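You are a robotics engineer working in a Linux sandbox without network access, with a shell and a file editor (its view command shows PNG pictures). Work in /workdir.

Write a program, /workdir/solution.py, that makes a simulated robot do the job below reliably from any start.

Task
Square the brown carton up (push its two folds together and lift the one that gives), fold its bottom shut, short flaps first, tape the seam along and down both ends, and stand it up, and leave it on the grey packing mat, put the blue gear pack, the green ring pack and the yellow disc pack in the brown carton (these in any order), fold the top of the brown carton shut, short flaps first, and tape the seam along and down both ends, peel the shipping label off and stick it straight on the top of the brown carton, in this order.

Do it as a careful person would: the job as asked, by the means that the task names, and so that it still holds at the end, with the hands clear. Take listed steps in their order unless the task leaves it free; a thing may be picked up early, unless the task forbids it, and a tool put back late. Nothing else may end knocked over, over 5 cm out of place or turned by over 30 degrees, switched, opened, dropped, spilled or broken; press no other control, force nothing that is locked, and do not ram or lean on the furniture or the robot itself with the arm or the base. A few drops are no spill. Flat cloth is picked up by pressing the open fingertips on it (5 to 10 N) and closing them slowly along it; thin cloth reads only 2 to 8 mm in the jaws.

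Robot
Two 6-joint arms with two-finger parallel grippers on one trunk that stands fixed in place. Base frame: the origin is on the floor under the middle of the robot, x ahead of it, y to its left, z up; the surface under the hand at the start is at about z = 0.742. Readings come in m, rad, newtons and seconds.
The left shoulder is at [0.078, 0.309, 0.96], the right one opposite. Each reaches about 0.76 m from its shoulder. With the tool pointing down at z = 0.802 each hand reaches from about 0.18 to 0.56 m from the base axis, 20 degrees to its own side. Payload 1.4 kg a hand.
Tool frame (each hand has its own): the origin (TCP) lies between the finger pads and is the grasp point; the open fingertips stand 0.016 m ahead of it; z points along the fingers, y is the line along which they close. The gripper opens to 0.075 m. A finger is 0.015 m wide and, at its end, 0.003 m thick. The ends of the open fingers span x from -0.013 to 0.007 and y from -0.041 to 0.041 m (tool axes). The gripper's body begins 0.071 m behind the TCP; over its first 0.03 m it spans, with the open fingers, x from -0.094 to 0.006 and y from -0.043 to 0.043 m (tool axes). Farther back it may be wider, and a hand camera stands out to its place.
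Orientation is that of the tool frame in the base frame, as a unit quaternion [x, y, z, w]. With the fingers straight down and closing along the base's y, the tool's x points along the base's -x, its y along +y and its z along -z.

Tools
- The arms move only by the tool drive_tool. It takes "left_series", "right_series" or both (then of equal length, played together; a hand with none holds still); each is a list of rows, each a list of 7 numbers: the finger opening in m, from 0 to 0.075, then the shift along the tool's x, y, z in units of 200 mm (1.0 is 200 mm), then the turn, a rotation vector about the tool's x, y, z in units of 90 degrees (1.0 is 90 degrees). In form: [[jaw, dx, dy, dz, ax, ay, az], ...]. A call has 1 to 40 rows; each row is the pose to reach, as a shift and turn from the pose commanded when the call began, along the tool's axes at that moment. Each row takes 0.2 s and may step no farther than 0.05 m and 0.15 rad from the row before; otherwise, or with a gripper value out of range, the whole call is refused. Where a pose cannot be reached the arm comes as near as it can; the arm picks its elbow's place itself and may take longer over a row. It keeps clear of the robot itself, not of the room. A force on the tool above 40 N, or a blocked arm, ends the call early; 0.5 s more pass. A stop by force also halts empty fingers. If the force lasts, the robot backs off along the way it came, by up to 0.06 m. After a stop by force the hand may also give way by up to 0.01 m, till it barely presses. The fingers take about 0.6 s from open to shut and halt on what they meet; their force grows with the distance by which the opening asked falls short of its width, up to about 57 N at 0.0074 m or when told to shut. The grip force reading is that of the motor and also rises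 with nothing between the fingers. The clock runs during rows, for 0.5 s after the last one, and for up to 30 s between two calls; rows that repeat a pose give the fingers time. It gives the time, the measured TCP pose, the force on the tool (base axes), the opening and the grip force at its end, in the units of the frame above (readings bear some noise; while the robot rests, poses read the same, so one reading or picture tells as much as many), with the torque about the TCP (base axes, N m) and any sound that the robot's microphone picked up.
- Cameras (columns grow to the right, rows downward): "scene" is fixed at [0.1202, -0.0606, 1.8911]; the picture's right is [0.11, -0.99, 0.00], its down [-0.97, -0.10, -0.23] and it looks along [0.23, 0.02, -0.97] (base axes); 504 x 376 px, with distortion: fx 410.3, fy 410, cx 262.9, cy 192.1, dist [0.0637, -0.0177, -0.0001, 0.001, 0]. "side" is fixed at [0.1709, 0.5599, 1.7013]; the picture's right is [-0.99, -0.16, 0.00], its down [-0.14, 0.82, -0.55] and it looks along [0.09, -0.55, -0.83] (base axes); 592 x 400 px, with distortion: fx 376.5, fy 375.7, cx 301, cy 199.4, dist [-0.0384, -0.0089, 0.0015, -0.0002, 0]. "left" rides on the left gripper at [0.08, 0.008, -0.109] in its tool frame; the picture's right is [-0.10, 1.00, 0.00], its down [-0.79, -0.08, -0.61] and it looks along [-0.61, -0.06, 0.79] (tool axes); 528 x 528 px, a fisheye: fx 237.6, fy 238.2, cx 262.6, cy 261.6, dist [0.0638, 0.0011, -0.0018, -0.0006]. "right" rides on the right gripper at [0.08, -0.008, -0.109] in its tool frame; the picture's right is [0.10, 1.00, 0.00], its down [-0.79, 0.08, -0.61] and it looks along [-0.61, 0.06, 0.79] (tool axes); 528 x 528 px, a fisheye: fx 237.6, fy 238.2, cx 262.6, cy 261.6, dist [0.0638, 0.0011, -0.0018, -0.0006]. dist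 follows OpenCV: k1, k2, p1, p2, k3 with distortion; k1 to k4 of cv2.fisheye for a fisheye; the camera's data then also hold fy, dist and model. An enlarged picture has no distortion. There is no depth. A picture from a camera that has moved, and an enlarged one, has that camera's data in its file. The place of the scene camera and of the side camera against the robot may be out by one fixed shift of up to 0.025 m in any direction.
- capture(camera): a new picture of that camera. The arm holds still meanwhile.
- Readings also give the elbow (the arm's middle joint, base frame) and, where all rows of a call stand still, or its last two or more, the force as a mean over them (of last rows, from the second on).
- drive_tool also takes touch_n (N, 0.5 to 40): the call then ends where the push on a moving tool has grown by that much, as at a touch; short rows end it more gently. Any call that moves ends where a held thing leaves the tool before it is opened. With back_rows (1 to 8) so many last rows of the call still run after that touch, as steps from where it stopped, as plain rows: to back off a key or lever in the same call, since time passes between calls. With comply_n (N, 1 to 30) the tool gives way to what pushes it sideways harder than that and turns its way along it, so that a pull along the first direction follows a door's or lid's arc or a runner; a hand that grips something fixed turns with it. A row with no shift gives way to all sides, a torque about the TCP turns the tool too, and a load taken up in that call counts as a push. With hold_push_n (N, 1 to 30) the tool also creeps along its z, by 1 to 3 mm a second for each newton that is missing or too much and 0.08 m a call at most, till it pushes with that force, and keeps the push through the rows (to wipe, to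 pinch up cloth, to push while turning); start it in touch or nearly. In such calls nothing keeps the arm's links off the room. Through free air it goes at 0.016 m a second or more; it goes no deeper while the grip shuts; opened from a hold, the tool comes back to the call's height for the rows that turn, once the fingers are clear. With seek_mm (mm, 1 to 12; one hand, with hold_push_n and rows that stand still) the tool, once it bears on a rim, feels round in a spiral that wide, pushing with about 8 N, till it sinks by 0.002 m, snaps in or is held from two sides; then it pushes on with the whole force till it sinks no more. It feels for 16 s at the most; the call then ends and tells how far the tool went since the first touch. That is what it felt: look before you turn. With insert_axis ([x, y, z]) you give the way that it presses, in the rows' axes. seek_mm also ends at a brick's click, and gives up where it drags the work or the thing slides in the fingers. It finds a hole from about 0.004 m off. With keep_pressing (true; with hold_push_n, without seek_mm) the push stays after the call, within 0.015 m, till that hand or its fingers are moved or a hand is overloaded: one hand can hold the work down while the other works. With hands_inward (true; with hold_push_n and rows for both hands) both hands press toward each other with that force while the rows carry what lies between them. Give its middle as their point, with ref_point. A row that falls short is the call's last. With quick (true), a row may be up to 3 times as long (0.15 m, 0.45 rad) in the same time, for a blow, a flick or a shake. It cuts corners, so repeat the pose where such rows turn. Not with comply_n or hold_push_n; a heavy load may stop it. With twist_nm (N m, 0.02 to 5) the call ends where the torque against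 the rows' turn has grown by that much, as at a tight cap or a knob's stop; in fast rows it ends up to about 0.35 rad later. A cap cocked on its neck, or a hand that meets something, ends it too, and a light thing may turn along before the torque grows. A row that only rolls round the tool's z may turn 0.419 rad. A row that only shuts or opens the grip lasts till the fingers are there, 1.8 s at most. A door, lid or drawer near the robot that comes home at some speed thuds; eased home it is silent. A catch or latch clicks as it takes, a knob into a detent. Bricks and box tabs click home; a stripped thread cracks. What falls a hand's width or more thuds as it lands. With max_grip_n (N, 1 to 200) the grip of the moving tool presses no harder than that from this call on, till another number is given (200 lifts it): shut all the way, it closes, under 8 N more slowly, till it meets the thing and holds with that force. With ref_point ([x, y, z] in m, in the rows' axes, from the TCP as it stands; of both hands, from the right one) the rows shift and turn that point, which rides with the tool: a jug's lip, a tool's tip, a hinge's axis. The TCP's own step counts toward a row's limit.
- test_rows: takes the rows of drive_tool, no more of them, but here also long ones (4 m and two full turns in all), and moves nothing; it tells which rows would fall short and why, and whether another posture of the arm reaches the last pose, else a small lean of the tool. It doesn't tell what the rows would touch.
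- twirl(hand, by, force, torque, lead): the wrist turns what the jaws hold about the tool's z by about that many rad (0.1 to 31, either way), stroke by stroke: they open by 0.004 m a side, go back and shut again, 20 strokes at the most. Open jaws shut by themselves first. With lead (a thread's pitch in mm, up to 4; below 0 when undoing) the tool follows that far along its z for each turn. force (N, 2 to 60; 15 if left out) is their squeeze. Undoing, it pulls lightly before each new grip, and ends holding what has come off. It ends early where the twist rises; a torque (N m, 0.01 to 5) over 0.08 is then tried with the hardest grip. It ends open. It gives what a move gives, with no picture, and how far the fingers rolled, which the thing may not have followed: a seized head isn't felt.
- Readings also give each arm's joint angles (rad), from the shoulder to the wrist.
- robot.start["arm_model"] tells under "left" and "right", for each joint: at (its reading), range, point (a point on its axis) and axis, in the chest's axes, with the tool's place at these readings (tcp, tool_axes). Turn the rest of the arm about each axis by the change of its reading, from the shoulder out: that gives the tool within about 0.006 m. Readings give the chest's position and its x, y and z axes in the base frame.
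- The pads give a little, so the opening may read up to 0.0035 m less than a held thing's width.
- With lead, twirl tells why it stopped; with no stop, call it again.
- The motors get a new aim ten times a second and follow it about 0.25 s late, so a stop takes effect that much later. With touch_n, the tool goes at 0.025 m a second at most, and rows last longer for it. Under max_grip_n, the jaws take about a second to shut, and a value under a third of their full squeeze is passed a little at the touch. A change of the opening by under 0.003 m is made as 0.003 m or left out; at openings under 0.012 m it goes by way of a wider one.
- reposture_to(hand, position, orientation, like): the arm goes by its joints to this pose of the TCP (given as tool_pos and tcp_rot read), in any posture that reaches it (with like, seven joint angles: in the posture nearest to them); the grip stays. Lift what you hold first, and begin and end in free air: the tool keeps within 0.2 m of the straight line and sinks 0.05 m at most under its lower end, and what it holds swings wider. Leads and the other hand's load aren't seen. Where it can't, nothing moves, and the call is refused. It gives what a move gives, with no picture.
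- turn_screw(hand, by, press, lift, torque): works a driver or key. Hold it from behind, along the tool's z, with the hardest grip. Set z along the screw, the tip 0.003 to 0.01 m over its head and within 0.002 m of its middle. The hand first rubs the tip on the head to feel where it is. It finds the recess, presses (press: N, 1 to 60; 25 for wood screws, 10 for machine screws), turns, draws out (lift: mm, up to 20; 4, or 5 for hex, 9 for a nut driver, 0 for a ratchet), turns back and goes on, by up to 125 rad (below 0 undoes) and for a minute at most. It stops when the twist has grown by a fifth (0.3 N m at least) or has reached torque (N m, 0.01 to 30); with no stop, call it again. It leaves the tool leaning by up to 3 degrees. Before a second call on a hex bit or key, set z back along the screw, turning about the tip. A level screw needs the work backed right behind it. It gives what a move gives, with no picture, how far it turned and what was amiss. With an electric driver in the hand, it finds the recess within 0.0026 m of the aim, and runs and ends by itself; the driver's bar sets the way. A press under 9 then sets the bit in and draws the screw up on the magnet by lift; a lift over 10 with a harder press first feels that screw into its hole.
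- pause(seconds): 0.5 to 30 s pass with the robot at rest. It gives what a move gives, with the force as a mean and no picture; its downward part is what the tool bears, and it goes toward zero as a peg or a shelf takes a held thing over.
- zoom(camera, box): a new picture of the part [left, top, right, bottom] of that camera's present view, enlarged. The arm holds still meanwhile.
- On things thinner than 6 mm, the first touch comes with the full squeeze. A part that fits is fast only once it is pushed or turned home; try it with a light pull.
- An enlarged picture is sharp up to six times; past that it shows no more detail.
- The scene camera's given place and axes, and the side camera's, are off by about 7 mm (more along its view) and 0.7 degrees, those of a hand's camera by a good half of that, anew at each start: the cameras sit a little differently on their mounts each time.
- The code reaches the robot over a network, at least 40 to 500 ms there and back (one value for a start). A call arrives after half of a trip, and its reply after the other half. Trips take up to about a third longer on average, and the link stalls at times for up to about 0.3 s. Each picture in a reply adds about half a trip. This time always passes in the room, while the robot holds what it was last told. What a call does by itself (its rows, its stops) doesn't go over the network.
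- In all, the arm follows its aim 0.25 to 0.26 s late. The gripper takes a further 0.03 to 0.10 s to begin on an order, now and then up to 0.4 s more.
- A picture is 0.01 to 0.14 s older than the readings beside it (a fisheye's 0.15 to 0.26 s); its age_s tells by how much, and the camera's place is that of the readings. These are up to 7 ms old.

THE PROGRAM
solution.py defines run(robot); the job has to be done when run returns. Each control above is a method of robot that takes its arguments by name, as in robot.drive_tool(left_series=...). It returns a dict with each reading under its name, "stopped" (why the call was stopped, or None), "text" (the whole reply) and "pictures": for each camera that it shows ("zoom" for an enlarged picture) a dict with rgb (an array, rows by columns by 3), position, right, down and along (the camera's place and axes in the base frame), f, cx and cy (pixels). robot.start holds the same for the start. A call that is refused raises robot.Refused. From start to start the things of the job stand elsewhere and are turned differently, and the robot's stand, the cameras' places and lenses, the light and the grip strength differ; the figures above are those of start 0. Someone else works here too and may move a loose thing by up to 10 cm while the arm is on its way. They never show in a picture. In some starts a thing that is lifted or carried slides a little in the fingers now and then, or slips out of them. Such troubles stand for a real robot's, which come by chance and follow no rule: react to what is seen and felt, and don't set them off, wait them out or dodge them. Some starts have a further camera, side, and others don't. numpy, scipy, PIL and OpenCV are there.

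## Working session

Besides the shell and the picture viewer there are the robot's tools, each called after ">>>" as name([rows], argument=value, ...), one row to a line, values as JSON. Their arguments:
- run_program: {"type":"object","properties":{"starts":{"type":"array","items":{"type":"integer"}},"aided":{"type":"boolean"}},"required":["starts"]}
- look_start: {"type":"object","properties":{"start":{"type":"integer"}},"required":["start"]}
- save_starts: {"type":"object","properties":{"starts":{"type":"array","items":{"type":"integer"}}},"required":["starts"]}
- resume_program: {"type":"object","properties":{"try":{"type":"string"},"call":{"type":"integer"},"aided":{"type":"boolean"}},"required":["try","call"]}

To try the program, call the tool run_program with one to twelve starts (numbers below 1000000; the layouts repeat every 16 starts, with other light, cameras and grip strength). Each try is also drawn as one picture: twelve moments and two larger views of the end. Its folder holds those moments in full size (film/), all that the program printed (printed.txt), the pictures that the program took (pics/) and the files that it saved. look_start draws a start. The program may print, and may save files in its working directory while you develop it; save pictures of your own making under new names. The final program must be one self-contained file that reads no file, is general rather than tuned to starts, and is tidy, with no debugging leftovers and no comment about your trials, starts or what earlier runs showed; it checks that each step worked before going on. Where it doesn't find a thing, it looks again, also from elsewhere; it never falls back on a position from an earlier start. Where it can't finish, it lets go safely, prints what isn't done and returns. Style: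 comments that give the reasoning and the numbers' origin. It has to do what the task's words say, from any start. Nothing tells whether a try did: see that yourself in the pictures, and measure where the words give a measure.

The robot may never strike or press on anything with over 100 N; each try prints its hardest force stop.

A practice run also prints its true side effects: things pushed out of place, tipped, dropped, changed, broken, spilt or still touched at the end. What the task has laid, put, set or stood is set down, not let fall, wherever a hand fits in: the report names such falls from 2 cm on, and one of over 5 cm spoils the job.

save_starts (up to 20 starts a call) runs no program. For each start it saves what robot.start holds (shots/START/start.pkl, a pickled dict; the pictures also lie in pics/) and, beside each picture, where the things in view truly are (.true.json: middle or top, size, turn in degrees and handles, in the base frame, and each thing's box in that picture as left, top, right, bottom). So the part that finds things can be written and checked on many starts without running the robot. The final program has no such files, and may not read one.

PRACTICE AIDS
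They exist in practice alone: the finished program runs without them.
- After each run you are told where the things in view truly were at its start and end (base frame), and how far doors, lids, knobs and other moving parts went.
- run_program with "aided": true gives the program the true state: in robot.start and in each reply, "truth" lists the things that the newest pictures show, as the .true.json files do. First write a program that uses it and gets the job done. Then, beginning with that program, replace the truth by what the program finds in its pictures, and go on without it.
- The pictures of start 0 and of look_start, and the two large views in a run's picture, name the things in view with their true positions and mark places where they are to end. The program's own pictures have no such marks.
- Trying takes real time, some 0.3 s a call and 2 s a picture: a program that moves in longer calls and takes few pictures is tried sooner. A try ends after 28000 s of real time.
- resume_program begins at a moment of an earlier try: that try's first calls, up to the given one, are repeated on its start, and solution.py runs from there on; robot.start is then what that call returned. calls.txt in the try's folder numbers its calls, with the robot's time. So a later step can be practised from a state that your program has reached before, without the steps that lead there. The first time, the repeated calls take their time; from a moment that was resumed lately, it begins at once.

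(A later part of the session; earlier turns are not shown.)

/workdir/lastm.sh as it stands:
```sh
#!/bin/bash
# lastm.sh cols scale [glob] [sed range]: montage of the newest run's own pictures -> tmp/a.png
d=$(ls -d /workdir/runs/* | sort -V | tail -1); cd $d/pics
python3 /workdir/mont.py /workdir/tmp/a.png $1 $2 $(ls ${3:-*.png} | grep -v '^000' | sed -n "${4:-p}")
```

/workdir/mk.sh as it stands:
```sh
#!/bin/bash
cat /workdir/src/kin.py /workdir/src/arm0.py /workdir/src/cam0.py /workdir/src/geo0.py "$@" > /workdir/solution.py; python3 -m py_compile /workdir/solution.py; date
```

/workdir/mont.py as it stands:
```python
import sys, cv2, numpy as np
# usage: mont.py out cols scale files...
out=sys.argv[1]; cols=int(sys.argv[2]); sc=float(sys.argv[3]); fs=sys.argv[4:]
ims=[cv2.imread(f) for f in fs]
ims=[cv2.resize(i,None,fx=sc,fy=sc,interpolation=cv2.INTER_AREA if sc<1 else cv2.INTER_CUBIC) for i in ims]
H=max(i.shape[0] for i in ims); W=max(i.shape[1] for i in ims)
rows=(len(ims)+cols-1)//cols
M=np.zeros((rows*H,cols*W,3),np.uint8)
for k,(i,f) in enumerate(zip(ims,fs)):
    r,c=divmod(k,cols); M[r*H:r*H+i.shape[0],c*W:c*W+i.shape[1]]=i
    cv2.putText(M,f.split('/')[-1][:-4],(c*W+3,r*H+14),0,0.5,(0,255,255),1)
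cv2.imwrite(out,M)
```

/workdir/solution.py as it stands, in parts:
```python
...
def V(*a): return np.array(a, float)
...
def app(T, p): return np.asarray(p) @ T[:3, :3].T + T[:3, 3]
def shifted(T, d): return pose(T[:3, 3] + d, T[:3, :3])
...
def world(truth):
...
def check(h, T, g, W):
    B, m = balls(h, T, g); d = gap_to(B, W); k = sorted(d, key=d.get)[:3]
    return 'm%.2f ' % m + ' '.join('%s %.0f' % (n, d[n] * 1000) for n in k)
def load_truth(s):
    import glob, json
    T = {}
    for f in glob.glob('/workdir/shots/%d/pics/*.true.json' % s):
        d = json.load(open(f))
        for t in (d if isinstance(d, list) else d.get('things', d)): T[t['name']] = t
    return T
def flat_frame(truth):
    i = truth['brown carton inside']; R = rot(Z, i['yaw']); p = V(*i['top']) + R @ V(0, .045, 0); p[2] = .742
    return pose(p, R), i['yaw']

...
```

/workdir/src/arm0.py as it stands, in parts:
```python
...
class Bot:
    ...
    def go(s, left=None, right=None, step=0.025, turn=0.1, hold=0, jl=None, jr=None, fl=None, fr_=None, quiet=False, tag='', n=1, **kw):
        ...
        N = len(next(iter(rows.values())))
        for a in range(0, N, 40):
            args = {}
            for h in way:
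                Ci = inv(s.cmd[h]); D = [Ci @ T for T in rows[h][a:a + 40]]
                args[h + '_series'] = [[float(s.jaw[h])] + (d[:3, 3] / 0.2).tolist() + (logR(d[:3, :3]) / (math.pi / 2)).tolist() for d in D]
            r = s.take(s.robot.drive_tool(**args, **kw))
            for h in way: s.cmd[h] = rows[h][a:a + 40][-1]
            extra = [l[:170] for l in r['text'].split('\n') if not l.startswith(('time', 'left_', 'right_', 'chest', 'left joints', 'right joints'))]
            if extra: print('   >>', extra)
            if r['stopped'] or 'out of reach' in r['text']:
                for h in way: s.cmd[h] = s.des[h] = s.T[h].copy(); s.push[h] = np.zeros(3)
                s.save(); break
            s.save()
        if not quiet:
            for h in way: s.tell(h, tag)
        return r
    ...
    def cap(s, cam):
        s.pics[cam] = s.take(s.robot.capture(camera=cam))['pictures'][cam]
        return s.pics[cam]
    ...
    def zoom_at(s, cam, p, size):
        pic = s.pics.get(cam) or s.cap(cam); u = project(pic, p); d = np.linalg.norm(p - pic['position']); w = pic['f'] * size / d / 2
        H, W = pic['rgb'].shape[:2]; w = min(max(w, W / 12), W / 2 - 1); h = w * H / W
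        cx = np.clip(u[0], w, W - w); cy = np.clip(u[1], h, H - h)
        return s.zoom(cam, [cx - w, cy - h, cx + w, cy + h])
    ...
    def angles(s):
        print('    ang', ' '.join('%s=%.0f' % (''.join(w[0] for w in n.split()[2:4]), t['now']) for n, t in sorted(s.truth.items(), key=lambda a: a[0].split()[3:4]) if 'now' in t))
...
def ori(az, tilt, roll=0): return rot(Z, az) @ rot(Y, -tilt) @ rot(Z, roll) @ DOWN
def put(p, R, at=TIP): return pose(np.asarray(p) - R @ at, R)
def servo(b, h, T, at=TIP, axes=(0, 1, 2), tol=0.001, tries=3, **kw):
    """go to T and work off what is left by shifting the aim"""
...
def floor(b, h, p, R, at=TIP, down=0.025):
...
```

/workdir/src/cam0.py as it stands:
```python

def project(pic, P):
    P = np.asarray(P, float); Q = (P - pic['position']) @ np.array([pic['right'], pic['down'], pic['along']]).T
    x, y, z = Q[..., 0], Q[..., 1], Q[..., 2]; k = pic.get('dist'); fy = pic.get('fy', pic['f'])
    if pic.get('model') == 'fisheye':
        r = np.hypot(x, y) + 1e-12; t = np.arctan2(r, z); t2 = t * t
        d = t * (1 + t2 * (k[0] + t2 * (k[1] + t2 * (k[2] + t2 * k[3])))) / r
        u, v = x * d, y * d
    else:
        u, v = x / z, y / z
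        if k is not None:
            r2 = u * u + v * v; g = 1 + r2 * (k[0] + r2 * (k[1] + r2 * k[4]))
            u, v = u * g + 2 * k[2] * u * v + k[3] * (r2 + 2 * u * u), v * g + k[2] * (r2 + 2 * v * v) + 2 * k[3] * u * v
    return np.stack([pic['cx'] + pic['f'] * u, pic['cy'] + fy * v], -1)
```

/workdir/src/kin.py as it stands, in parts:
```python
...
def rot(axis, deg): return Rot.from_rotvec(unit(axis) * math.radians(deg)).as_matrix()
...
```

>>> run_program(starts=[3], aided=true)

```text
start 3: the program ran to its end; ended at 38 s after 36 calls; force stops 1, the hardest at 40 N; side effects: pk carton back is still touched; pk carton right bottom is still touched; picture: runs/023_start3/film.png
truly, at the start (base frame, m): brown carton middle [0.476, -0.088, 0.744], turned -76.0 degrees; grey packing mat top [0.485, -0.2, 0.742], turned -90.0 degrees; blue gear pack middle [0.498, 0.085, 0.754], turned -175.0 degrees; brown carton inside top [0.432, -0.099, 0.82], turned -76.0 degrees; green ring pack middle [0.328, 0.078, 0.755], turned 153.0 degrees; yellow disc pack middle [0.386, 0.29, 0.754], turned -104.0 degrees; shipping label middle [0.665, 0.059, 0.815], turned -75.0 degrees; brown carton left bottom flap middle [0.385, -0.074, 0.75], turned to 0.0 degrees (shut 90.0, open 0.0); brown carton front bottom flap middle [0.389, -0.109, 0.744], turned to 0.0 degrees (shut 90.0, open 0.0); brown carton left wall middle [0.467, -0.054, 0.75], turned to 2.0 degrees (shut 90.0, open 0.0); brown carton back bottom flap middle [0.425, -0.255, 0.753], turned to 0.0 degrees (shut 90.0, open 0.0); brown carton back wall middle [0.511, -0.234, 0.753], turned to 178.0 degrees (shut 90.0, open 0.0); brown carton left top flap middle [0.55, -0.034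, 0.75], turned to 0.0 degrees (shut 90.0, open 0.0); brown carton front top flap middle [0.562, -0.067, 0.744], turned to 0.0 degrees (shut 90.0, open 0.0); brown carton back top flap middle [0.597, -0.213, 0.753], turned to 0.0 degrees (shut 90.0, open 0.0); label feeder middle [0.723, 0.074, 0.777], turned -75.0 degrees
truly, at the end (base frame, m): grey packing mat top [0.485, -0.2, 0.742], turned -90.0 degrees; blue gear pack middle [0.5, 0.172, 0.754], turned -173.0 degrees; brown carton inside top [0.439, 0.057, 0.848], turned -83.0 degrees; green ring pack middle [0.313, 0.137, 0.755], turned -157.0 degrees; yellow disc pack middle [0.386, 0.29, 0.754], turned -104.0 degrees; shipping label middle [0.665, 0.059, 0.815], turned -75.0 degrees; brown carton right wall middle [0.507, -0.135, 0.835], turned to 2.2 degrees (shut 90.0, open 0.0); brown carton right bottom flap middle [0.423, -0.145, 0.835], turned to -0.0 degrees (shut 90.0, open 0.0); brown carton back bottom flap middle [0.415, -0.11, 0.83], turned to 0.0 degrees (shut 90.0, open 0.0); brown carton back wall middle [0.503, -0.099, 0.83], turned to 177.8 degrees (shut 90.0, open 0.0); brown carton back top flap middle [0.591, -0.089, 0.83], turned to 0.0 degrees (shut 90.0, open 0.0); brown carton front bottom flap middle [0.398, 0.028, 0.775], turned to -0.0 degrees (shut 90.0, open 0.0); brown carton left bottom flap middle [0.397, 0.064, 0.771], turned to 0.4 degrees (shut 90.0, open 0.0); brown carton left wall middle [0.481, 0.075, 0.771], turned to 2.2 degrees (shut 90.0, open 0.0); brown carton front top flap middle [0.574, 0.05, 0.775], turned to 0.2 degrees (shut 90.0, open 0.0); brown carton left top flap middle [0.566, 0.085, 0.771], turned to 0.0 degrees (shut 90.0, open 0.0)
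truly, parts that move: brown carton left bottom flap turns from 90 (shut) to 0 (open) degrees: 0 at the start, 0 to 0.4 on the way, 0.4 at the end; brown carton front bottom flap turns from 90 (shut) to 0 (open) degrees: 0 at the start, 0 to 0 on the way, -0 at the end; brown carton left wall turns from 90 (shut) to 0 (open) degrees: 2 at the start, 2 to 2.2 on the way, 2.2 at the end; brown carton back bottom flap turns from 90 (shut) to 0 (open) degrees: 0 at the start, 0 to 0 on the way, 0 at the end; brown carton back wall turns from 90 (shut) to 0 (open) degrees: 178 at the start, 177.8 to 178 on the way, 177.8 at the end; brown carton left top flap turns from 90 (shut) to 0 (open) degrees: 0 at the start, 0 to 0 on the way, 0 at the end; brown carton front top flap turns from 90 (shut) to 0 (open) degrees: 0 at the start, 0 to 0.2 on the way, 0.2 at the end; brown carton back top flap turns from 90 (shut) to 0 (open) degrees: 0 at the start, 0 to 0 on the way, 0 at the end
   floor left [0.7509 0.7468 0.7463] [-2.7  5.3  4.9] [ 1.113  -0.9334 -2.4522]
t12.5  l [0.332 -0.142 0.762] e [2 -1 3] [-0 -1 1] push [0 -0 -3] F [1 -5 -1] g4.9
   >> ['stops so far: 1, the hardest at 40 N', 'stopped in row 9 (left hand): the force on the tool passed its limit at 40 N (the readings are from after the stop); the commanded pose is now the measured one']
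t14.8  l [0.348 -0.142 0.762] e [0 0 0] [0 0 0] push [-2 2 2] F [1 -1 0] g4.9
   >> ['stops so far: 1, the hardest at 40 N']
t17.0  l [0.348 -0.140 0.757] e [0 1 -5] [0 1 -0] push [1 1 -6] F [-2 1 10] g0.0
   >> ['stops so far: 1, the hardest at 40 N']
   >> ['stops so far: 1, the hardest at 40 N']
   >> ['stops so far: 1, the hardest at 40 N']
   >> ['stops so far: 1, the hardest at 40 N']
   floor right [0.755  0.747  0.7415] [-0.4 -0.6  1.3] [ 1.0501  0.1441 -0.895 ]
   >> ['stops so far: 1, the hardest at 40 N']
   >> ['stops so far: 1, the hardest at 40 N']
t25.1  r [0.505 -0.325 0.780] e [-10 -3 -4] [-1 1 1] push [1 1 1] F [3 -2 -2] g74.9
   >> ['stops so far: 1, the hardest at 40 N']
t27.7  r [0.503 -0.313 0.821] e [-9 -3 -5] [-1 1 0] push [1 1 1] F [4 -2 -1] g74.9
    ang lb=-0 fb=-0 bb=0 lt=0 ft=0 bt=0 lw=2 bw=178
    [0.57, -0.051, 0.754] -78.0
   >> ['stops so far: 1, the hardest at 40 N']
t30.5  r [0.499 -0.291 0.858] e [-7 -7 -6] [-2 1 0] push [1 2 1] F [4 -4 -1] g74.9
    ang lb=-0 fb=-0 bb=0 rb=-0 lt=0 ft=0 bt=0 lw=2 bw=178
    [0.571, -0.033, 0.764] -79.0
   >> ['stops so far: 1, the hardest at 40 N']
t33.2  r [0.496 -0.258 0.885] e [-3 -9 -4] [-3 0 -0] push [1 2 1] F [4 -4 1] g74.9
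    ang lb=0 fb=-0 bb=0 rb=-0 lt=0 ft=0 bt=0 lw=2 bw=178
    [0.573, -0.007, 0.772] -80.0
   >> ['stops so far: 1, the hardest at 40 N']
t36.1  r [0.487 -0.216 0.895] e [-4 -8 -5] [-3 0 -0] push [1 2 1] F [4 -3 -0] g74.9
    ang lb=0 fb=-0 bb=0 rb=-0 lt=0 ft=0 bt=0 lw=2 bw=178
    [0.575, 0.03, 0.776] -82.0
   >> ['stops so far: 1, the hardest at 40 N']
t37.9  r [0.481 -0.195 0.894] e [-5 -7 -6] [-3 1 0] push [1 2 2] F [4 -4 -0] g74.9
    ang lb=0 fb=-0 bb=0 rb=-0 lt=0 ft=0 bt=0 lw=2 bw=178
    [0.574, 0.05, 0.775] -83.0
```

```bash
cd /workdir && ./lastm.sh 5 0.7 '*zoom.png *scene.png *left.png' '2p;4p;6,20p'
```

```text
(no output)
```

View /workdir/tmp/a.png

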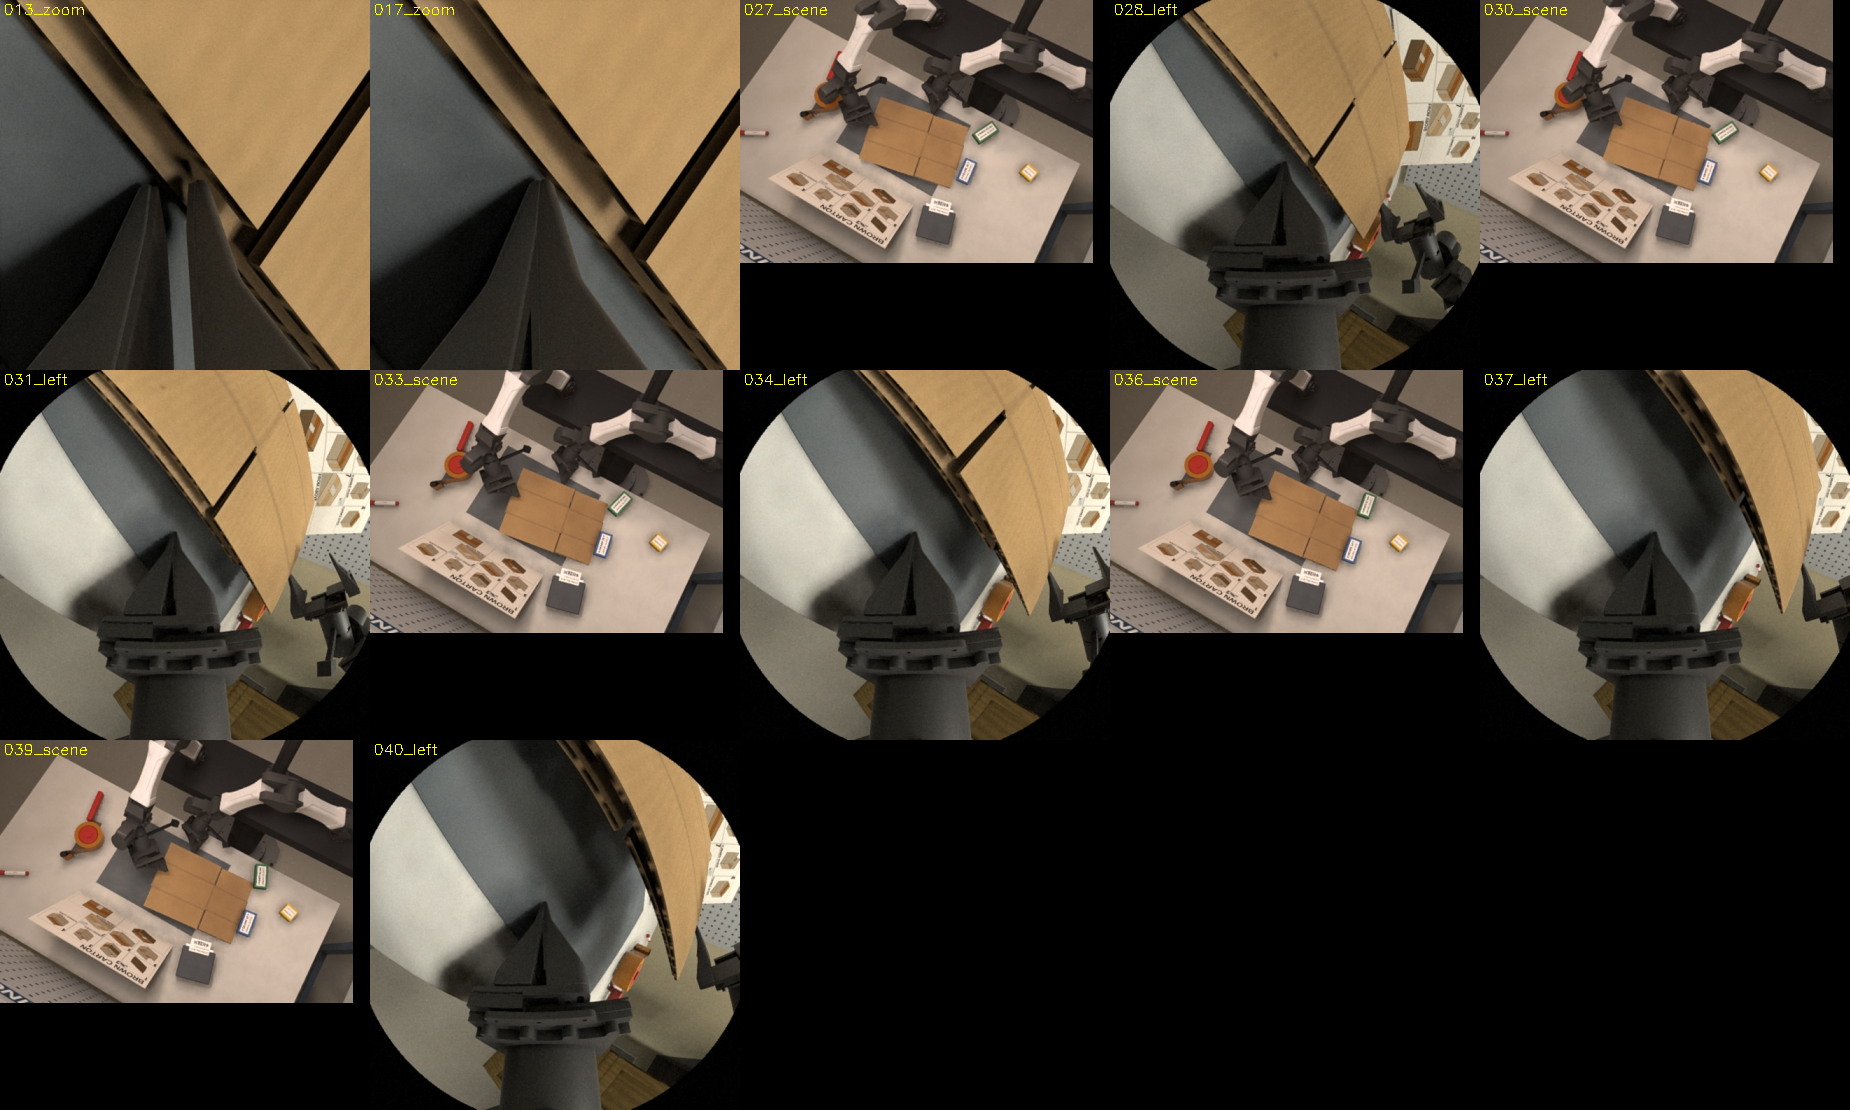

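```bash
cd /workdir
sed -i "s/'left joints', 'right joints'))/'left joints', 'right joints', 'stops so far'))/" src/arm0.py
cat > exp/e15.py <<'EOF'

def run(robot):
    b = Bot(robot); C, yaw = flat_frame(b.truth); P = lambda a, bb, z=0: app(C, V(a, bb, z)); A, B = C[:3, 0], C[:3, 1]
    def see(): b.cap('scene'); b.angles(); print('   ',b.truth['brown carton back top flap']['centre'],b.truth['brown carton inside']['yaw'])
    RL = ori(yaw,35,90); aL = V(0,0.003,0.016)
    RR = ori(yaw+180,30,-90); aR = V(0.0,-0.003,0.016)
    b.go(left=put(P(-0.125,0,0.08),RL,aL), right=put(P(0.28,0,0.08),RR,aR), jl=0, jr=0, quiet=True)
    zl = floor(b,'left',P(-0.122,0),RL,aL)-0.742
    b.go(left=put(P(-0.122,0,zl-0.002),RL,aL),fl=V(0,0,-8),hold=1)
    zr = floor(b,'right',P(0.278,0),RR,aR)-0.742
    b.go(right=put(P(0.278,0,zr+0.02),RR,aR), quiet=True)
    servo(b,'right',put(P(0.278,0,zr+0.0065),RR,aR),aR,axes=(2,),tol=0.001)
    b.go(right=shifted(b.des['right'],-A*0.024),step=0.003,hold=1)
    b.go(fr_=-A*5,n=4,hold=1)
    for h,a in (('left',aL),('right',aR)): b.cap(h); b.zoom_at(h,app(b.T[h],a),0.06)
    b.go(right=shifted(b.des['right'],Z*0.02),step=0.004,hold=1); see()
    for f in (9,13,17,21):
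        b.go(fr_=-A*f,fl=A*(f-5)-Z*8,n=4,hold=2); see()
        if b.truth['brown carton left wall']['now']>6: break
    for h,a in (('left',aL),('right',aR)): b.cap(h); b.zoom_at(h,app(b.T[h],a),0.06)
EOF
./mk.sh exp/e15.py; python3 - <<'EOF'
exec(open('/workdir/solution.py').read())
t=load_truth(11); W=world(t); C,yaw=flat_frame(t); P = lambda a, bb, z=0: app(C, V(a, bb, z));A, B = C[:3, 0], C[:3, 1]
print(check('left',put(P(-0.122,0),ori(yaw,35,90)),0.0,W))
print(check('right',put(P(0.278,0),ori(yaw+180,30,-90)),0.0,W))
EOF
```

```text
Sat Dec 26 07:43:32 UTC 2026
m0.74 feeder -7 blue 0 table 5
m0.25 roll -5 table 6 head 47
```

```bash
cd /workdir && sed -i 's/RL = ori(yaw,35,90); aL = V(0,0.003,0.016)/RL = ori(yaw,35,-90); aL = V(0,-0.003,0.016)/; s/ori(yaw+180,30,-90)/ori(yaw+180,28,-90)/' exp/e15.py && ./mk.sh exp/e15.py; python3 - <<'EOF'
exec(open('/workdir/solution.py').read())
t=load_truth(11); W=world(t); C,yaw=flat_frame(t); P = lambda a, bb, z=0: app(C, V(a, bb, z));A, B = C[:3, 0], C[:3, 1]
print(check('left',put(P(-0.122,0),ori(yaw,35,-90)),0.0,W))
print(check('right',put(P(0.278,0),ori(yaw+180,28,-90)),0.0,W))
EOF
```

```text
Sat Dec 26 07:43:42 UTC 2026
m-0.34 table 5 blue 7 feeder 20
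m0.30 roll -4 table 6 head 51
```

>>> run_program(starts=[11], aided=true)

```text
start 11: the program ran to its end; ended at 40 s after 34 calls; force stops 0; side effects: pk carton is still touched; pk carton right is still touched; picture: runs/024_start11/film.png
truly, at the start (base frame, m): grey packing mat top [0.435, -0.25, 0.742], turned -90.0 degrees; blue gear pack middle [0.463, 0.026, 0.754], turned 147.0 degrees; brown carton inside top [0.39, -0.175, 0.82], turned -90.0 degrees; green ring pack middle [0.295, 0.127, 0.755], turned 146.0 degrees; yellow disc pack middle [0.442, 0.16, 0.754], turned -160.0 degrees; shipping label middle [0.531, 0.06, 0.815], turned -90.0 degrees; brown carton front bottom flap middle [0.346, -0.175, 0.744], turned to 0.0 degrees (shut 90.0, open 0.0); brown carton left bottom flap middle [0.35, -0.14, 0.75], turned to 0.0 degrees (shut 90.0, open 0.0); brown carton left wall middle [0.435, -0.14, 0.75], turned to 2.0 degrees (shut 90.0, open 0.0); brown carton back bottom flap middle [0.346, -0.325, 0.753], turned to 0.0 degrees (shut 90.0, open 0.0); brown carton back wall middle [0.435, -0.325, 0.753], turned to 178.0 degrees (shut 90.0, open 0.0); brown carton right bottom flap middle [0.35, -0.36, 0.746], turned to -0.0 degrees (shut 90.0, open 0.0); brown carton left top flap middle [0.52, -0.14, 0.75], turned to 0.0 degrees (shut 90.0, open 0.0); brown carton front top flap middle [0.524, -0.175, 0.744], turned to 0.0 degrees (shut 90.0, open 0.0); brown carton right wall middle [0.435, -0.36, 0.746], turned to 2.0 degrees (shut 90.0, open 0.0); brown carton back top flap middle [0.524, -0.325, 0.753], turned to 0.0 degrees (shut 90.0, open 0.0)
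truly, at the end (base frame, m): brown carton middle [0.433, -0.146, 0.753], turned -90.0 degrees; grey packing mat top [0.435, -0.25, 0.742], turned -90.0 degrees; blue gear pack middle [0.463, 0.026, 0.754], turned 147.0 degrees; brown carton inside top [0.388, -0.14, 0.829], turned -90.0 degrees; green ring pack middle [0.295, 0.127, 0.755], turned 146.0 degrees; yellow disc pack middle [0.442, 0.16, 0.754], turned -160.0 degrees; shipping label middle [0.531, 0.06, 0.815], turned -90.0 degrees; brown carton right wall middle [0.433, -0.33, 0.771], turned to 2.0 degrees (shut 90.0, open 0.0); brown carton left wall middle [0.433, -0.11, 0.756], turned to 2.0 degrees (shut 90.0, open 0.0); brown carton back wall middle [0.433, -0.295, 0.774], turned to 178.0 degrees (shut 90.0, open 0.0); brown carton right top flap middle [0.518, -0.33, 0.771], turned to -0.0 degrees (shut 90.0, open 0.0); brown carton left bottom flap middle [0.348, -0.111, 0.756], turned to 0.0 degrees (shut 90.0, open 0.0); brown carton right bottom flap middle [0.349, -0.33, 0.771], turned to -0.0 degrees (shut 90.0, open 0.0); brown carton left top flap middle [0.518, -0.11, 0.756], turned to 0.0 degrees (shut 90.0, open 0.0); brown carton back top flap middle [0.522, -0.294, 0.774], turned to 0.0 degrees (shut 90.0, open 0.0); brown carton back bottom flap middle [0.345, -0.295, 0.774], turned to 0.0 degrees (shut 90.0, open 0.0)
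truly, parts that move: brown carton front bottom flap turns from 90 (shut) to 0 (open) degrees: 0 at the start, 0 to 0 on the way, 0 at the end; brown carton left bottom flap turns from 90 (shut) to 0 (open) degrees: 0 at the start, 0 to 0 on the way, 0 at the end; brown carton left wall turns from 90 (shut) to 0 (open) degrees: 2 at the start, 2 to 2 on the way, 2 at the end; brown carton back bottom flap turns from 90 (shut) to 0 (open) degrees: 0 at the start, 0 to 0 on the way, 0 at the end; brown carton back wall turns from 90 (shut) to 0 (open) degrees: 178 at the start, 178 to 178 on the way, 178 at the end; brown carton right bottom flap turns from 90 (shut) to 0 (open) degrees: -0 at the start, -0 to -0 on the way, -0 at the end; brown carton left top flap turns from 90 (shut) to 0 (open) degrees: 0 at the start, 0 to 0 on the way, 0 at the end; brown carton front top flap turns from 90 (shut) to 0 (open) degrees: 0 at the start, 0 to 0 on the way, 0 at the end
6428  0.6121  1.7626  0.3695  1.0938 -2.4009]
  !! reach left -0.34 [ 0.6486  0.7686  1.8014  0.1715  1.0961 -2.395 ]
  !! reach left -0.336 [ 0.6486  0.795   1.8031  0.1434  1.0961 -2.395 ]
  !! reach left -0.336 [ 0.6486  0.814   1.8034  0.1241  1.0961 -2.395 ]
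  !! reach left -0.336 [ 0.6486  0.8333  1.8029  0.1052  1.0961 -2.395 ]
   floor left [0.744  0.7435 0.7432] [-5.9  7.5 15.4] [ 4.1928 -4.7793 -8.1385]
  !! reach left -0.336 [ 0.6486  0.8107  1.8034  0.1273  1.0961 -2.395 ]
t15.7  l [0.429 -0.033 0.757] e [-6 13 1] [0 12 17] push [3 -3 -13] F [-2 2 14] g0.0
   floor right [0.7488 0.7422 0.7417] [-1.3 -1.8  6.3] [ 0.0459  0.0622 -1.9102]
t23.2  r [0.436 -0.458 0.764] e [1 -0 0] [-0 -0 -0] push [-0 0 -0] F [1 -0 1] g0.0
   servo right [ 0.7 -0.2  0.5] [0. 0. 0.]
t25.7  r [0.434 -0.439 0.758] e [-1 -5 -5] [-0 1 -1] push [0 1 -1] F [5 -5 -1] g0.0
t27.4  r [0.437 -0.414 0.761] e [2 20 -3] [4 0 -1] push [-1 1 2] F [4 -2 -2] g0.0
t30.3  r [0.433 -0.412 0.780] e [-2 22 -3] [5 2 -1] push [-0 0 2] F [0 -3 -2] g0.0
    ang fb=0 lb=0 bb=0 rb=-0 lt=0 ft=0 bt=0 rt=-0 lw=2 bw=178 rw=2
    [0.523, -0.295, 0.767] -90.0
  !! reach left -0.336 [ 0.6486  0.8107  1.8034  0.1273  1.0961 -2.395 ]
t32.5  l [0.429 -0.035 0.758] e [-6 12 2] [0 12 16] push [2 -6 -12] F [-0 6 13] g0.0
t32.5  r [0.433 -0.410 0.784] e [-2 23 0] [5 2 -1] push [-0 4 1] F [1 -6 -2] g0.0
    ang fb=0 lb=0 bb=0 rb=-0 lt=0 ft=0 bt=0 rt=-0 lw=2 bw=178 rw=2
    [0.523, -0.295, 0.77] -90.0
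  !! reach left -0.336 [ 0.6486  0.8107  1.8034  0.1273  1.0961 -2.395 ]
t34.7  l [0.429 -0.036 0.759] e [-6 10 3] [-0 12 16] push [2 -10 -12] F [-0 9 11] g0.0
t34.7  r [0.432 -0.409 0.786] e [-3 25 2] [5 2 -1] push [-0 8 1] F [1 -10 -1] g0.0
    ang fb=0 lb=0 bb=0 rb=-0 lt=0 ft=0 bt=0 rt=-0 lw=2 bw=178 rw=2
    [0.523, -0.295, 0.771] -90.0
  !! reach left -0.336 [ 0.6486  0.8107  1.8034  0.1273  1.0961 -2.395 ]
t36.8  l [0.429 -0.037 0.759] e [-6 9 3] [-0 12 16] push [2 -14 -12] F [0 14 10] g0.0
t36.8  r [0.432 -0.407 0.788] e [-3 27 4] [5 2 -1] push [-0 12 1] F [3 -14 -1] g0.0
    ang fb=0 lb=0 bb=0 rb=-0 lt=0 ft=0 bt=0 rt=-0 lw=2 bw=178 rw=2
    [0.522, -0.295, 0.773] -90.0
  !! reach left -0.336 [ 0.6486  0.8107  1.8034  0.1273  1.0961 -2.395 ]
t39.0  l [0.429 -0.039 0.760] e [-6 8 4] [-1 12 16] push [2 -18 -11] F [-1 16 11] g0.0
t39.0  r [0.433 -0.406 0.790] e [-2 28 6] [6 3 -1] push [-0 16 1] F [0 -18 -0] g0.0
    ang fb=0 lb=0 bb=0 rb=-0 lt=0 ft=0 bt=0 rt=-0 lw=2 bw=178 rw=2
    [0.522, -0.294, 0.774] -90.0
```

```bash
cd /workdir && ./lastm.sh 4 0.8 '*zoom.png'
```

```text
(no output)
```

View /workdir/tmp/a.png

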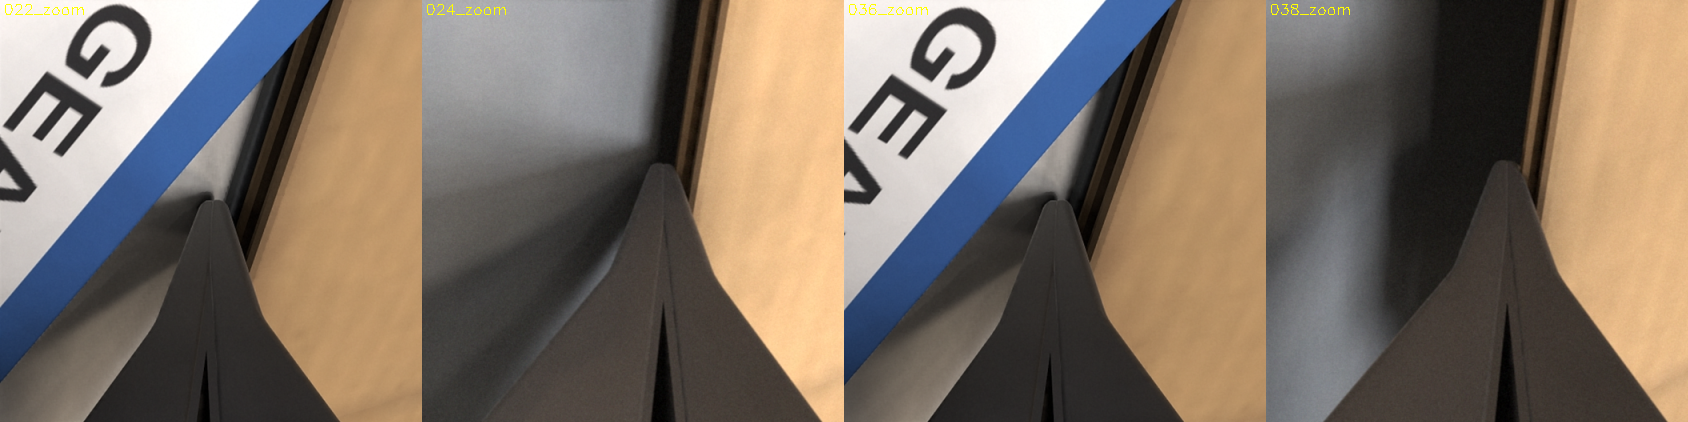

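```bash
cd /workdir
cat > exp/e16.py <<'EOF'

def run(robot):
    b = Bot(robot); C, yaw = flat_frame(b.truth); P = lambda a, bb, z=0: app(C, V(a, bb, z)); A, B = C[:3, 0], C[:3, 1]
    def see(): b.cap('scene'); b.angles(); print('   ',b.truth['brown carton left top flap']['centre'],b.truth['brown carton inside']['yaw'])
    aR = V(0.0,-0.0265,0.016); p=app(b.T['right'],aR)
    RR = ori(yaw+90+50,62,-90)
    b.go(right=put(p,RR,aR),hold=1); see()
    b.go(right=put(p-Z*0.008,RR,aR),hold=1)
    b.go(right=put(p-Z*0.006-A*0.014,RR,aR),hold=1,step=0.004); see()
    b.cap('right'); b.zoom_at('right',app(b.T['right'],aR),0.1)
    b.go(left=shifted(b.des['left'],-B*0.025+Z*0.01),fl=V(0,0,0),step=0.005)
    see()
    RL = ori(yaw,25,0)
    b.go(left=[shifted(b.des['left'],-B*0.02+Z*0.08),put(P(-0.14,-0.06,0.09),RL),put(P(-0.135,-0.02,0.03),RL)],jl=0)
    zl = floor(b,'left',P(-0.132,-0.02),RL)-0.742
    b.go(fl=V(0,0,-4))
    see()
    for aa in ((25,30),(40,50),(60,70),(80,90)):
        b.go(right=[put(P(0.10,-0.03,0)+rot(B,-a)@A*(0.135-a*0.0001),RR,aR) for a in aa],step=0.005)
        see()
EOF
./mk.sh exp/e16.py
```

```text
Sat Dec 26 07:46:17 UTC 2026
```

>>> resume_program(try="021_start3", call=29, aided=true)

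```text
start 3: the program ran to its end; ended at 60 s after 24 calls; force stops 0; side effects: none; picture: runs/025_start3/film.png
truly, at the start (base frame, m): brown carton middle [0.476, -0.088, 0.744], turned -76.0 degrees; grey packing mat top [0.485, -0.2, 0.742], turned -90.0 degrees; blue gear pack middle [0.498, 0.085, 0.754], turned -175.0 degrees; brown carton inside top [0.432, -0.099, 0.82], turned -76.0 degrees; green ring pack middle [0.328, 0.078, 0.755], turned 153.0 degrees; yellow disc pack middle [0.386, 0.29, 0.754], turned -104.0 degrees; shipping label middle [0.665, 0.059, 0.815], turned -75.0 degrees; brown carton left bottom flap middle [0.385, -0.074, 0.75], turned to 0.0 degrees (shut 90.0, open 0.0); brown carton front bottom flap middle [0.389, -0.109, 0.744], turned to 0.0 degrees (shut 90.0, open 0.0); brown carton left wall middle [0.467, -0.054, 0.75], turned to 2.0 degrees (shut 90.0, open 0.0); brown carton back bottom flap middle [0.425, -0.255, 0.753], turned to 0.0 degrees (shut 90.0, open 0.0); brown carton back wall middle [0.511, -0.234, 0.753], turned to 178.0 degrees (shut 90.0, open 0.0); brown carton left top flap middle [0.55, -0.034, 0.75], turned to 0.0 degrees (shut 90.0, open 0.0); brown carton front top flap middle [0.562, -0.067, 0.744], turned to 0.0 degrees (shut 90.0, open 0.0); brown carton back top flap middle [0.597, -0.213, 0.753], turned to 0.0 degrees (shut 90.0, open 0.0); label feeder middle [0.723, 0.074, 0.777], turned -75.0 degrees
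truly, at the end (base frame, m): brown carton middle [0.479, -0.088, 0.744], turned -77.0 degrees; grey packing mat top [0.485, -0.2, 0.742], turned -90.0 degrees; blue gear pack middle [0.498, 0.085, 0.754], turned -175.0 degrees; brown carton inside top [0.436, -0.098, 0.821], turned -77.0 degrees; green ring pack middle [0.328, 0.078, 0.755], turned 153.0 degrees; yellow disc pack middle [0.386, 0.29, 0.754], turned -104.0 degrees; shipping label middle [0.665, 0.059, 0.815], turned -75.0 degrees; brown carton left wall middle [0.471, -0.054, 0.75], turned to 2.0 degrees (shut 90.0, open 0.0); brown carton left bottom flap middle [0.389, -0.073, 0.75], turned to 0.2 degrees (shut 90.0, open 0.0); brown carton left top flap middle [0.554, -0.034, 0.75], turned to 0.0 degrees (shut 90.0, open 0.0); brown carton back wall middle [0.513, -0.234, 0.753], turned to 178.0 degrees (shut 90.0, open 0.0); brown carton front bottom flap middle [0.393, -0.108, 0.744], turned to -0.1 degrees (shut 90.0, open 0.0); brown carton back bottom flap middle [0.427, -0.254, 0.753], turned to 0.0 degrees (shut 90.0, open 0.0); brown carton right wall middle [0.521, -0.268, 0.746], turned to 2.0 degrees (shut 90.0, open 0.0); brown carton front top flap middle [0.566, -0.068, 0.744], turned to 0.1 degrees (shut 90.0, open 0.0); brown carton right bottom flap middle [0.439, -0.287, 0.746], turned to -0.0 degrees (shut 90.0, open 0.0)
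truly, parts that move: brown carton left bottom flap turns from 90 (shut) to 0 (open) degrees: 0 at the start, 0 to 0.2 on the way, 0.2 at the end; brown carton front bottom flap turns from 90 (shut) to 0 (open) degrees: 0 at the start, -0.1 to 0 on the way, -0.1 at the end; brown carton left wall turns from 90 (shut) to 0 (open) degrees: 2 at the start, 2 to 16.5 on the way, 2 at the end; brown carton back bottom flap turns from 90 (shut) to 0 (open) degrees: 0 at the start, 0 to 0 on the way, 0 at the end; brown carton back wall turns from 90 (shut) to 0 (open) degrees: 178 at the start, 163.5 to 178 on the way, 178 at the end; brown carton left top flap turns from 90 (shut) to 0 (open) degrees: 0 at the start, 0 to 0 on the way, 0 at the end; brown carton front top flap turns from 90 (shut) to 0 (open) degrees: 0 at the start, 0 to 0.1 on the way, 0.1 at the end; brown carton back top flap turns from 90 (shut) to 0 (open) degrees: 0 at the start, 0 to 0 on the way, 0 at the end
resumed 33.1 0.002959351509387045 /workdir/runs/021_start3/state.pkl 33.0
t34.7  r [0.506 -0.346 0.812] e [1 -2 2] [-0 -0 -0] push [-0 0 -0] F [-3 3 1] g49.9
    ang lb=0 fb=-0 bb=0 rb=-0 lt=0 ft=0 bt=0 lw=2 bw=178
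    [0.554, -0.034, 0.75] -77.0
t35.8  r [0.507 -0.346 0.805] e [1 -2 3] [-0 -1 0] push [0 0 -0] F [-3 2 1] g49.9
t37.3  r [0.500 -0.329 0.798] e [-3 2 -5] [1 1 -0] push [-0 -0 0] F [3 -3 -1] g49.9
    ang lb=0 fb=-0 bb=0 rb=-0 lt=0 ft=0 bt=0 lw=2 bw=178
    [0.554, -0.034, 0.75] -77.0
t39.4  l [0.364 -0.149 0.787] e [4 3 -3] [0 -0 1] push [-1 0 1] F [2 -5 -2] g74.9
    ang lb=0 fb=-0 bb=0 rb=-0 lt=0 ft=0 bt=0 rt=-0 lw=2 bw=178 rw=2
    [0.554, -0.034, 0.75] -77.0
t43.5  l [0.425 0.048 0.785] e [-4 3 -1] [0 1 -0] push [0 -0 0] F [-3 2 1] g0.0
   floor left [0.7472 0.7432 0.7429] [-1.1  1.8  9.6] [ 1.4873 -1.042  -4.1488]
t48.8  l [0.428 0.042 0.757] e [-1 -1 9] [0 0 0] push [1 -1 -8] F [0 3 12] g0.0
    ang lb=0 fb=-0 bb=0 rb=-0 lt=0 ft=0 bt=0 rt=-0 lw=2 bw=178 rw=2
    [0.554, -0.034, 0.75] -77.0
t51.4  r [0.496 -0.305 0.833] e [-2 -0 -6] [0 1 -0] push [0 0 0] F [4 -4 -2] g49.9
    ang lb=0 fb=-0 bb=0 rb=-0 lt=0 ft=0 bt=0 rt=-0 lw=2 bw=178 rw=2
    [0.554, -0.034, 0.75] -77.0
t54.1  r [0.489 -0.273 0.867] e [-2 2 -6] [0 1 0] push [0 -1 1] F [3 -2 -2] g49.9
    ang lb=0 fb=-0 bb=0 rb=-0 lt=0 ft=0 bt=0 rt=-0 lw=2 bw=178 rw=2
    [0.554, -0.034, 0.75] -77.0
t56.8  r [0.481 -0.236 0.888] e [-1 -0 -5] [0 1 0] push [1 0 0] F [4 -2 -2] g49.9
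    ang lb=0 fb=-0 bb=0 rb=-0 lt=0 ft=0 bt=0 rt=-0 lw=2 bw=178 rw=2
    [0.554, -0.034, 0.75] -77.0
t59.5  r [0.471 -0.194 0.894] e [-1 -1 -5] [0 1 0] push [1 0 -0] F [3 -3 -1] g49.9
    ang lb=0 fb=-0 bb=0 rb=-0 lt=0 ft=0 bt=0 rt=-0 lw=2 bw=178 rw=2
    [0.554, -0.034, 0.75] -77.0
```

```bash
cd /workdir && ./lastm.sh 5 0.7 '*zoom.png *scene.png'
```

```text
(no output)
```

View /workdir/tmp/a.png

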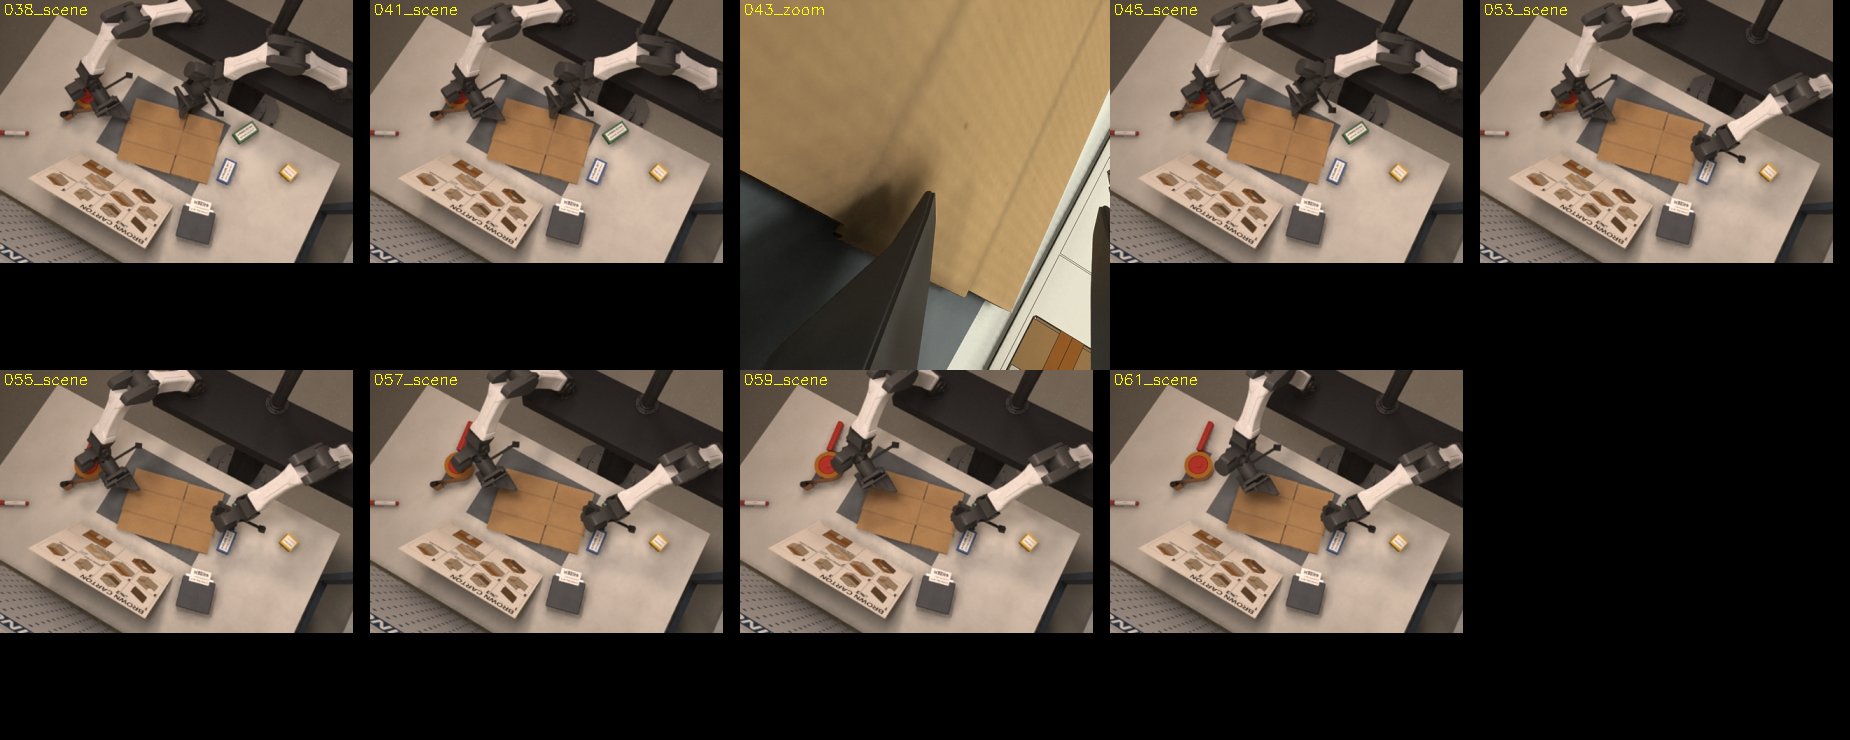

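```bash
cd /workdir && cat > exp/e17.py <<'EOF'

def run(robot):
    b = Bot(robot); C, yaw = flat_frame(b.truth); P = lambda a, bb, z=0: app(C, V(a, bb, z)); A, B = C[:3, 0], C[:3, 1]
    def see(): b.cap('scene'); b.angles(); print('   ',b.truth['brown carton left top flap']['centre'],b.truth['brown carton inside']['yaw']); return b.truth['brown carton left wall']['now']
    RL = ori(yaw+90-28,45,-90); aL = V(0.006,-0.003,0.016)
    RR = ori(yaw+90+40,45,-90); aR = V(0.0,-0.039,0.016)
    b.go(left=put(P(0.015,-0.14,0.1),RL,aL), right=put(P(0.285,-0.03,0.08),RR,aR), jl=0, jr=0.075, quiet=True)
    zl = floor(b,'left',P(0.015,-0.145),RL,aL)-0.742
    b.go(left=put(P(0.015,-0.145,zl+0.025),RL,aL), quiet=True)
    servo(b,'left',put(P(0.015,-0.142,zl+0.0045),RL,aL),aL,axes=(2,),tol=0.001)
    b.go(left=shifted(b.des['left'],B*0.03),step=0.004)
    b.cap('left'); b.zoom_at('left',app(b.T['left'],aL),0.06)
    b.go(left=shifted(b.des['left'],V(0,0,-0.006)),fl=V(0,0,-8),n=4,hold=1)
    b.cap('left'); b.zoom_at('left',app(b.T['left'],aL),0.06)
    b.cap('scene'); C, yaw = flat_frame(b.truth); A, B = C[:3, 0], C[:3, 1]
    zr = floor(b,'right',P(0.285,-0.03),RR,aR)-0.742
    b.go(right=put(P(0.285,-0.03,zr+0.003),RR,aR), quiet=True)
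    b.go(right=put(P(0.248,-0.03,zr+0.003),RR,aR),step=0.004)
    for aa in ((10,20),(30,40),(50,60),(70,80),(90,)):
        b.go(right=[put(P(0.11,-0.03,0)+rot(B,-a)@A*(0.138-a*0.0002)+Z*zr,RR,aR) for a in aa],step=0.005)
        if see()<5: break
        b.cap('left')
EOF
./mk.sh exp/e17.py
```

```text
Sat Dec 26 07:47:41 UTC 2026
```

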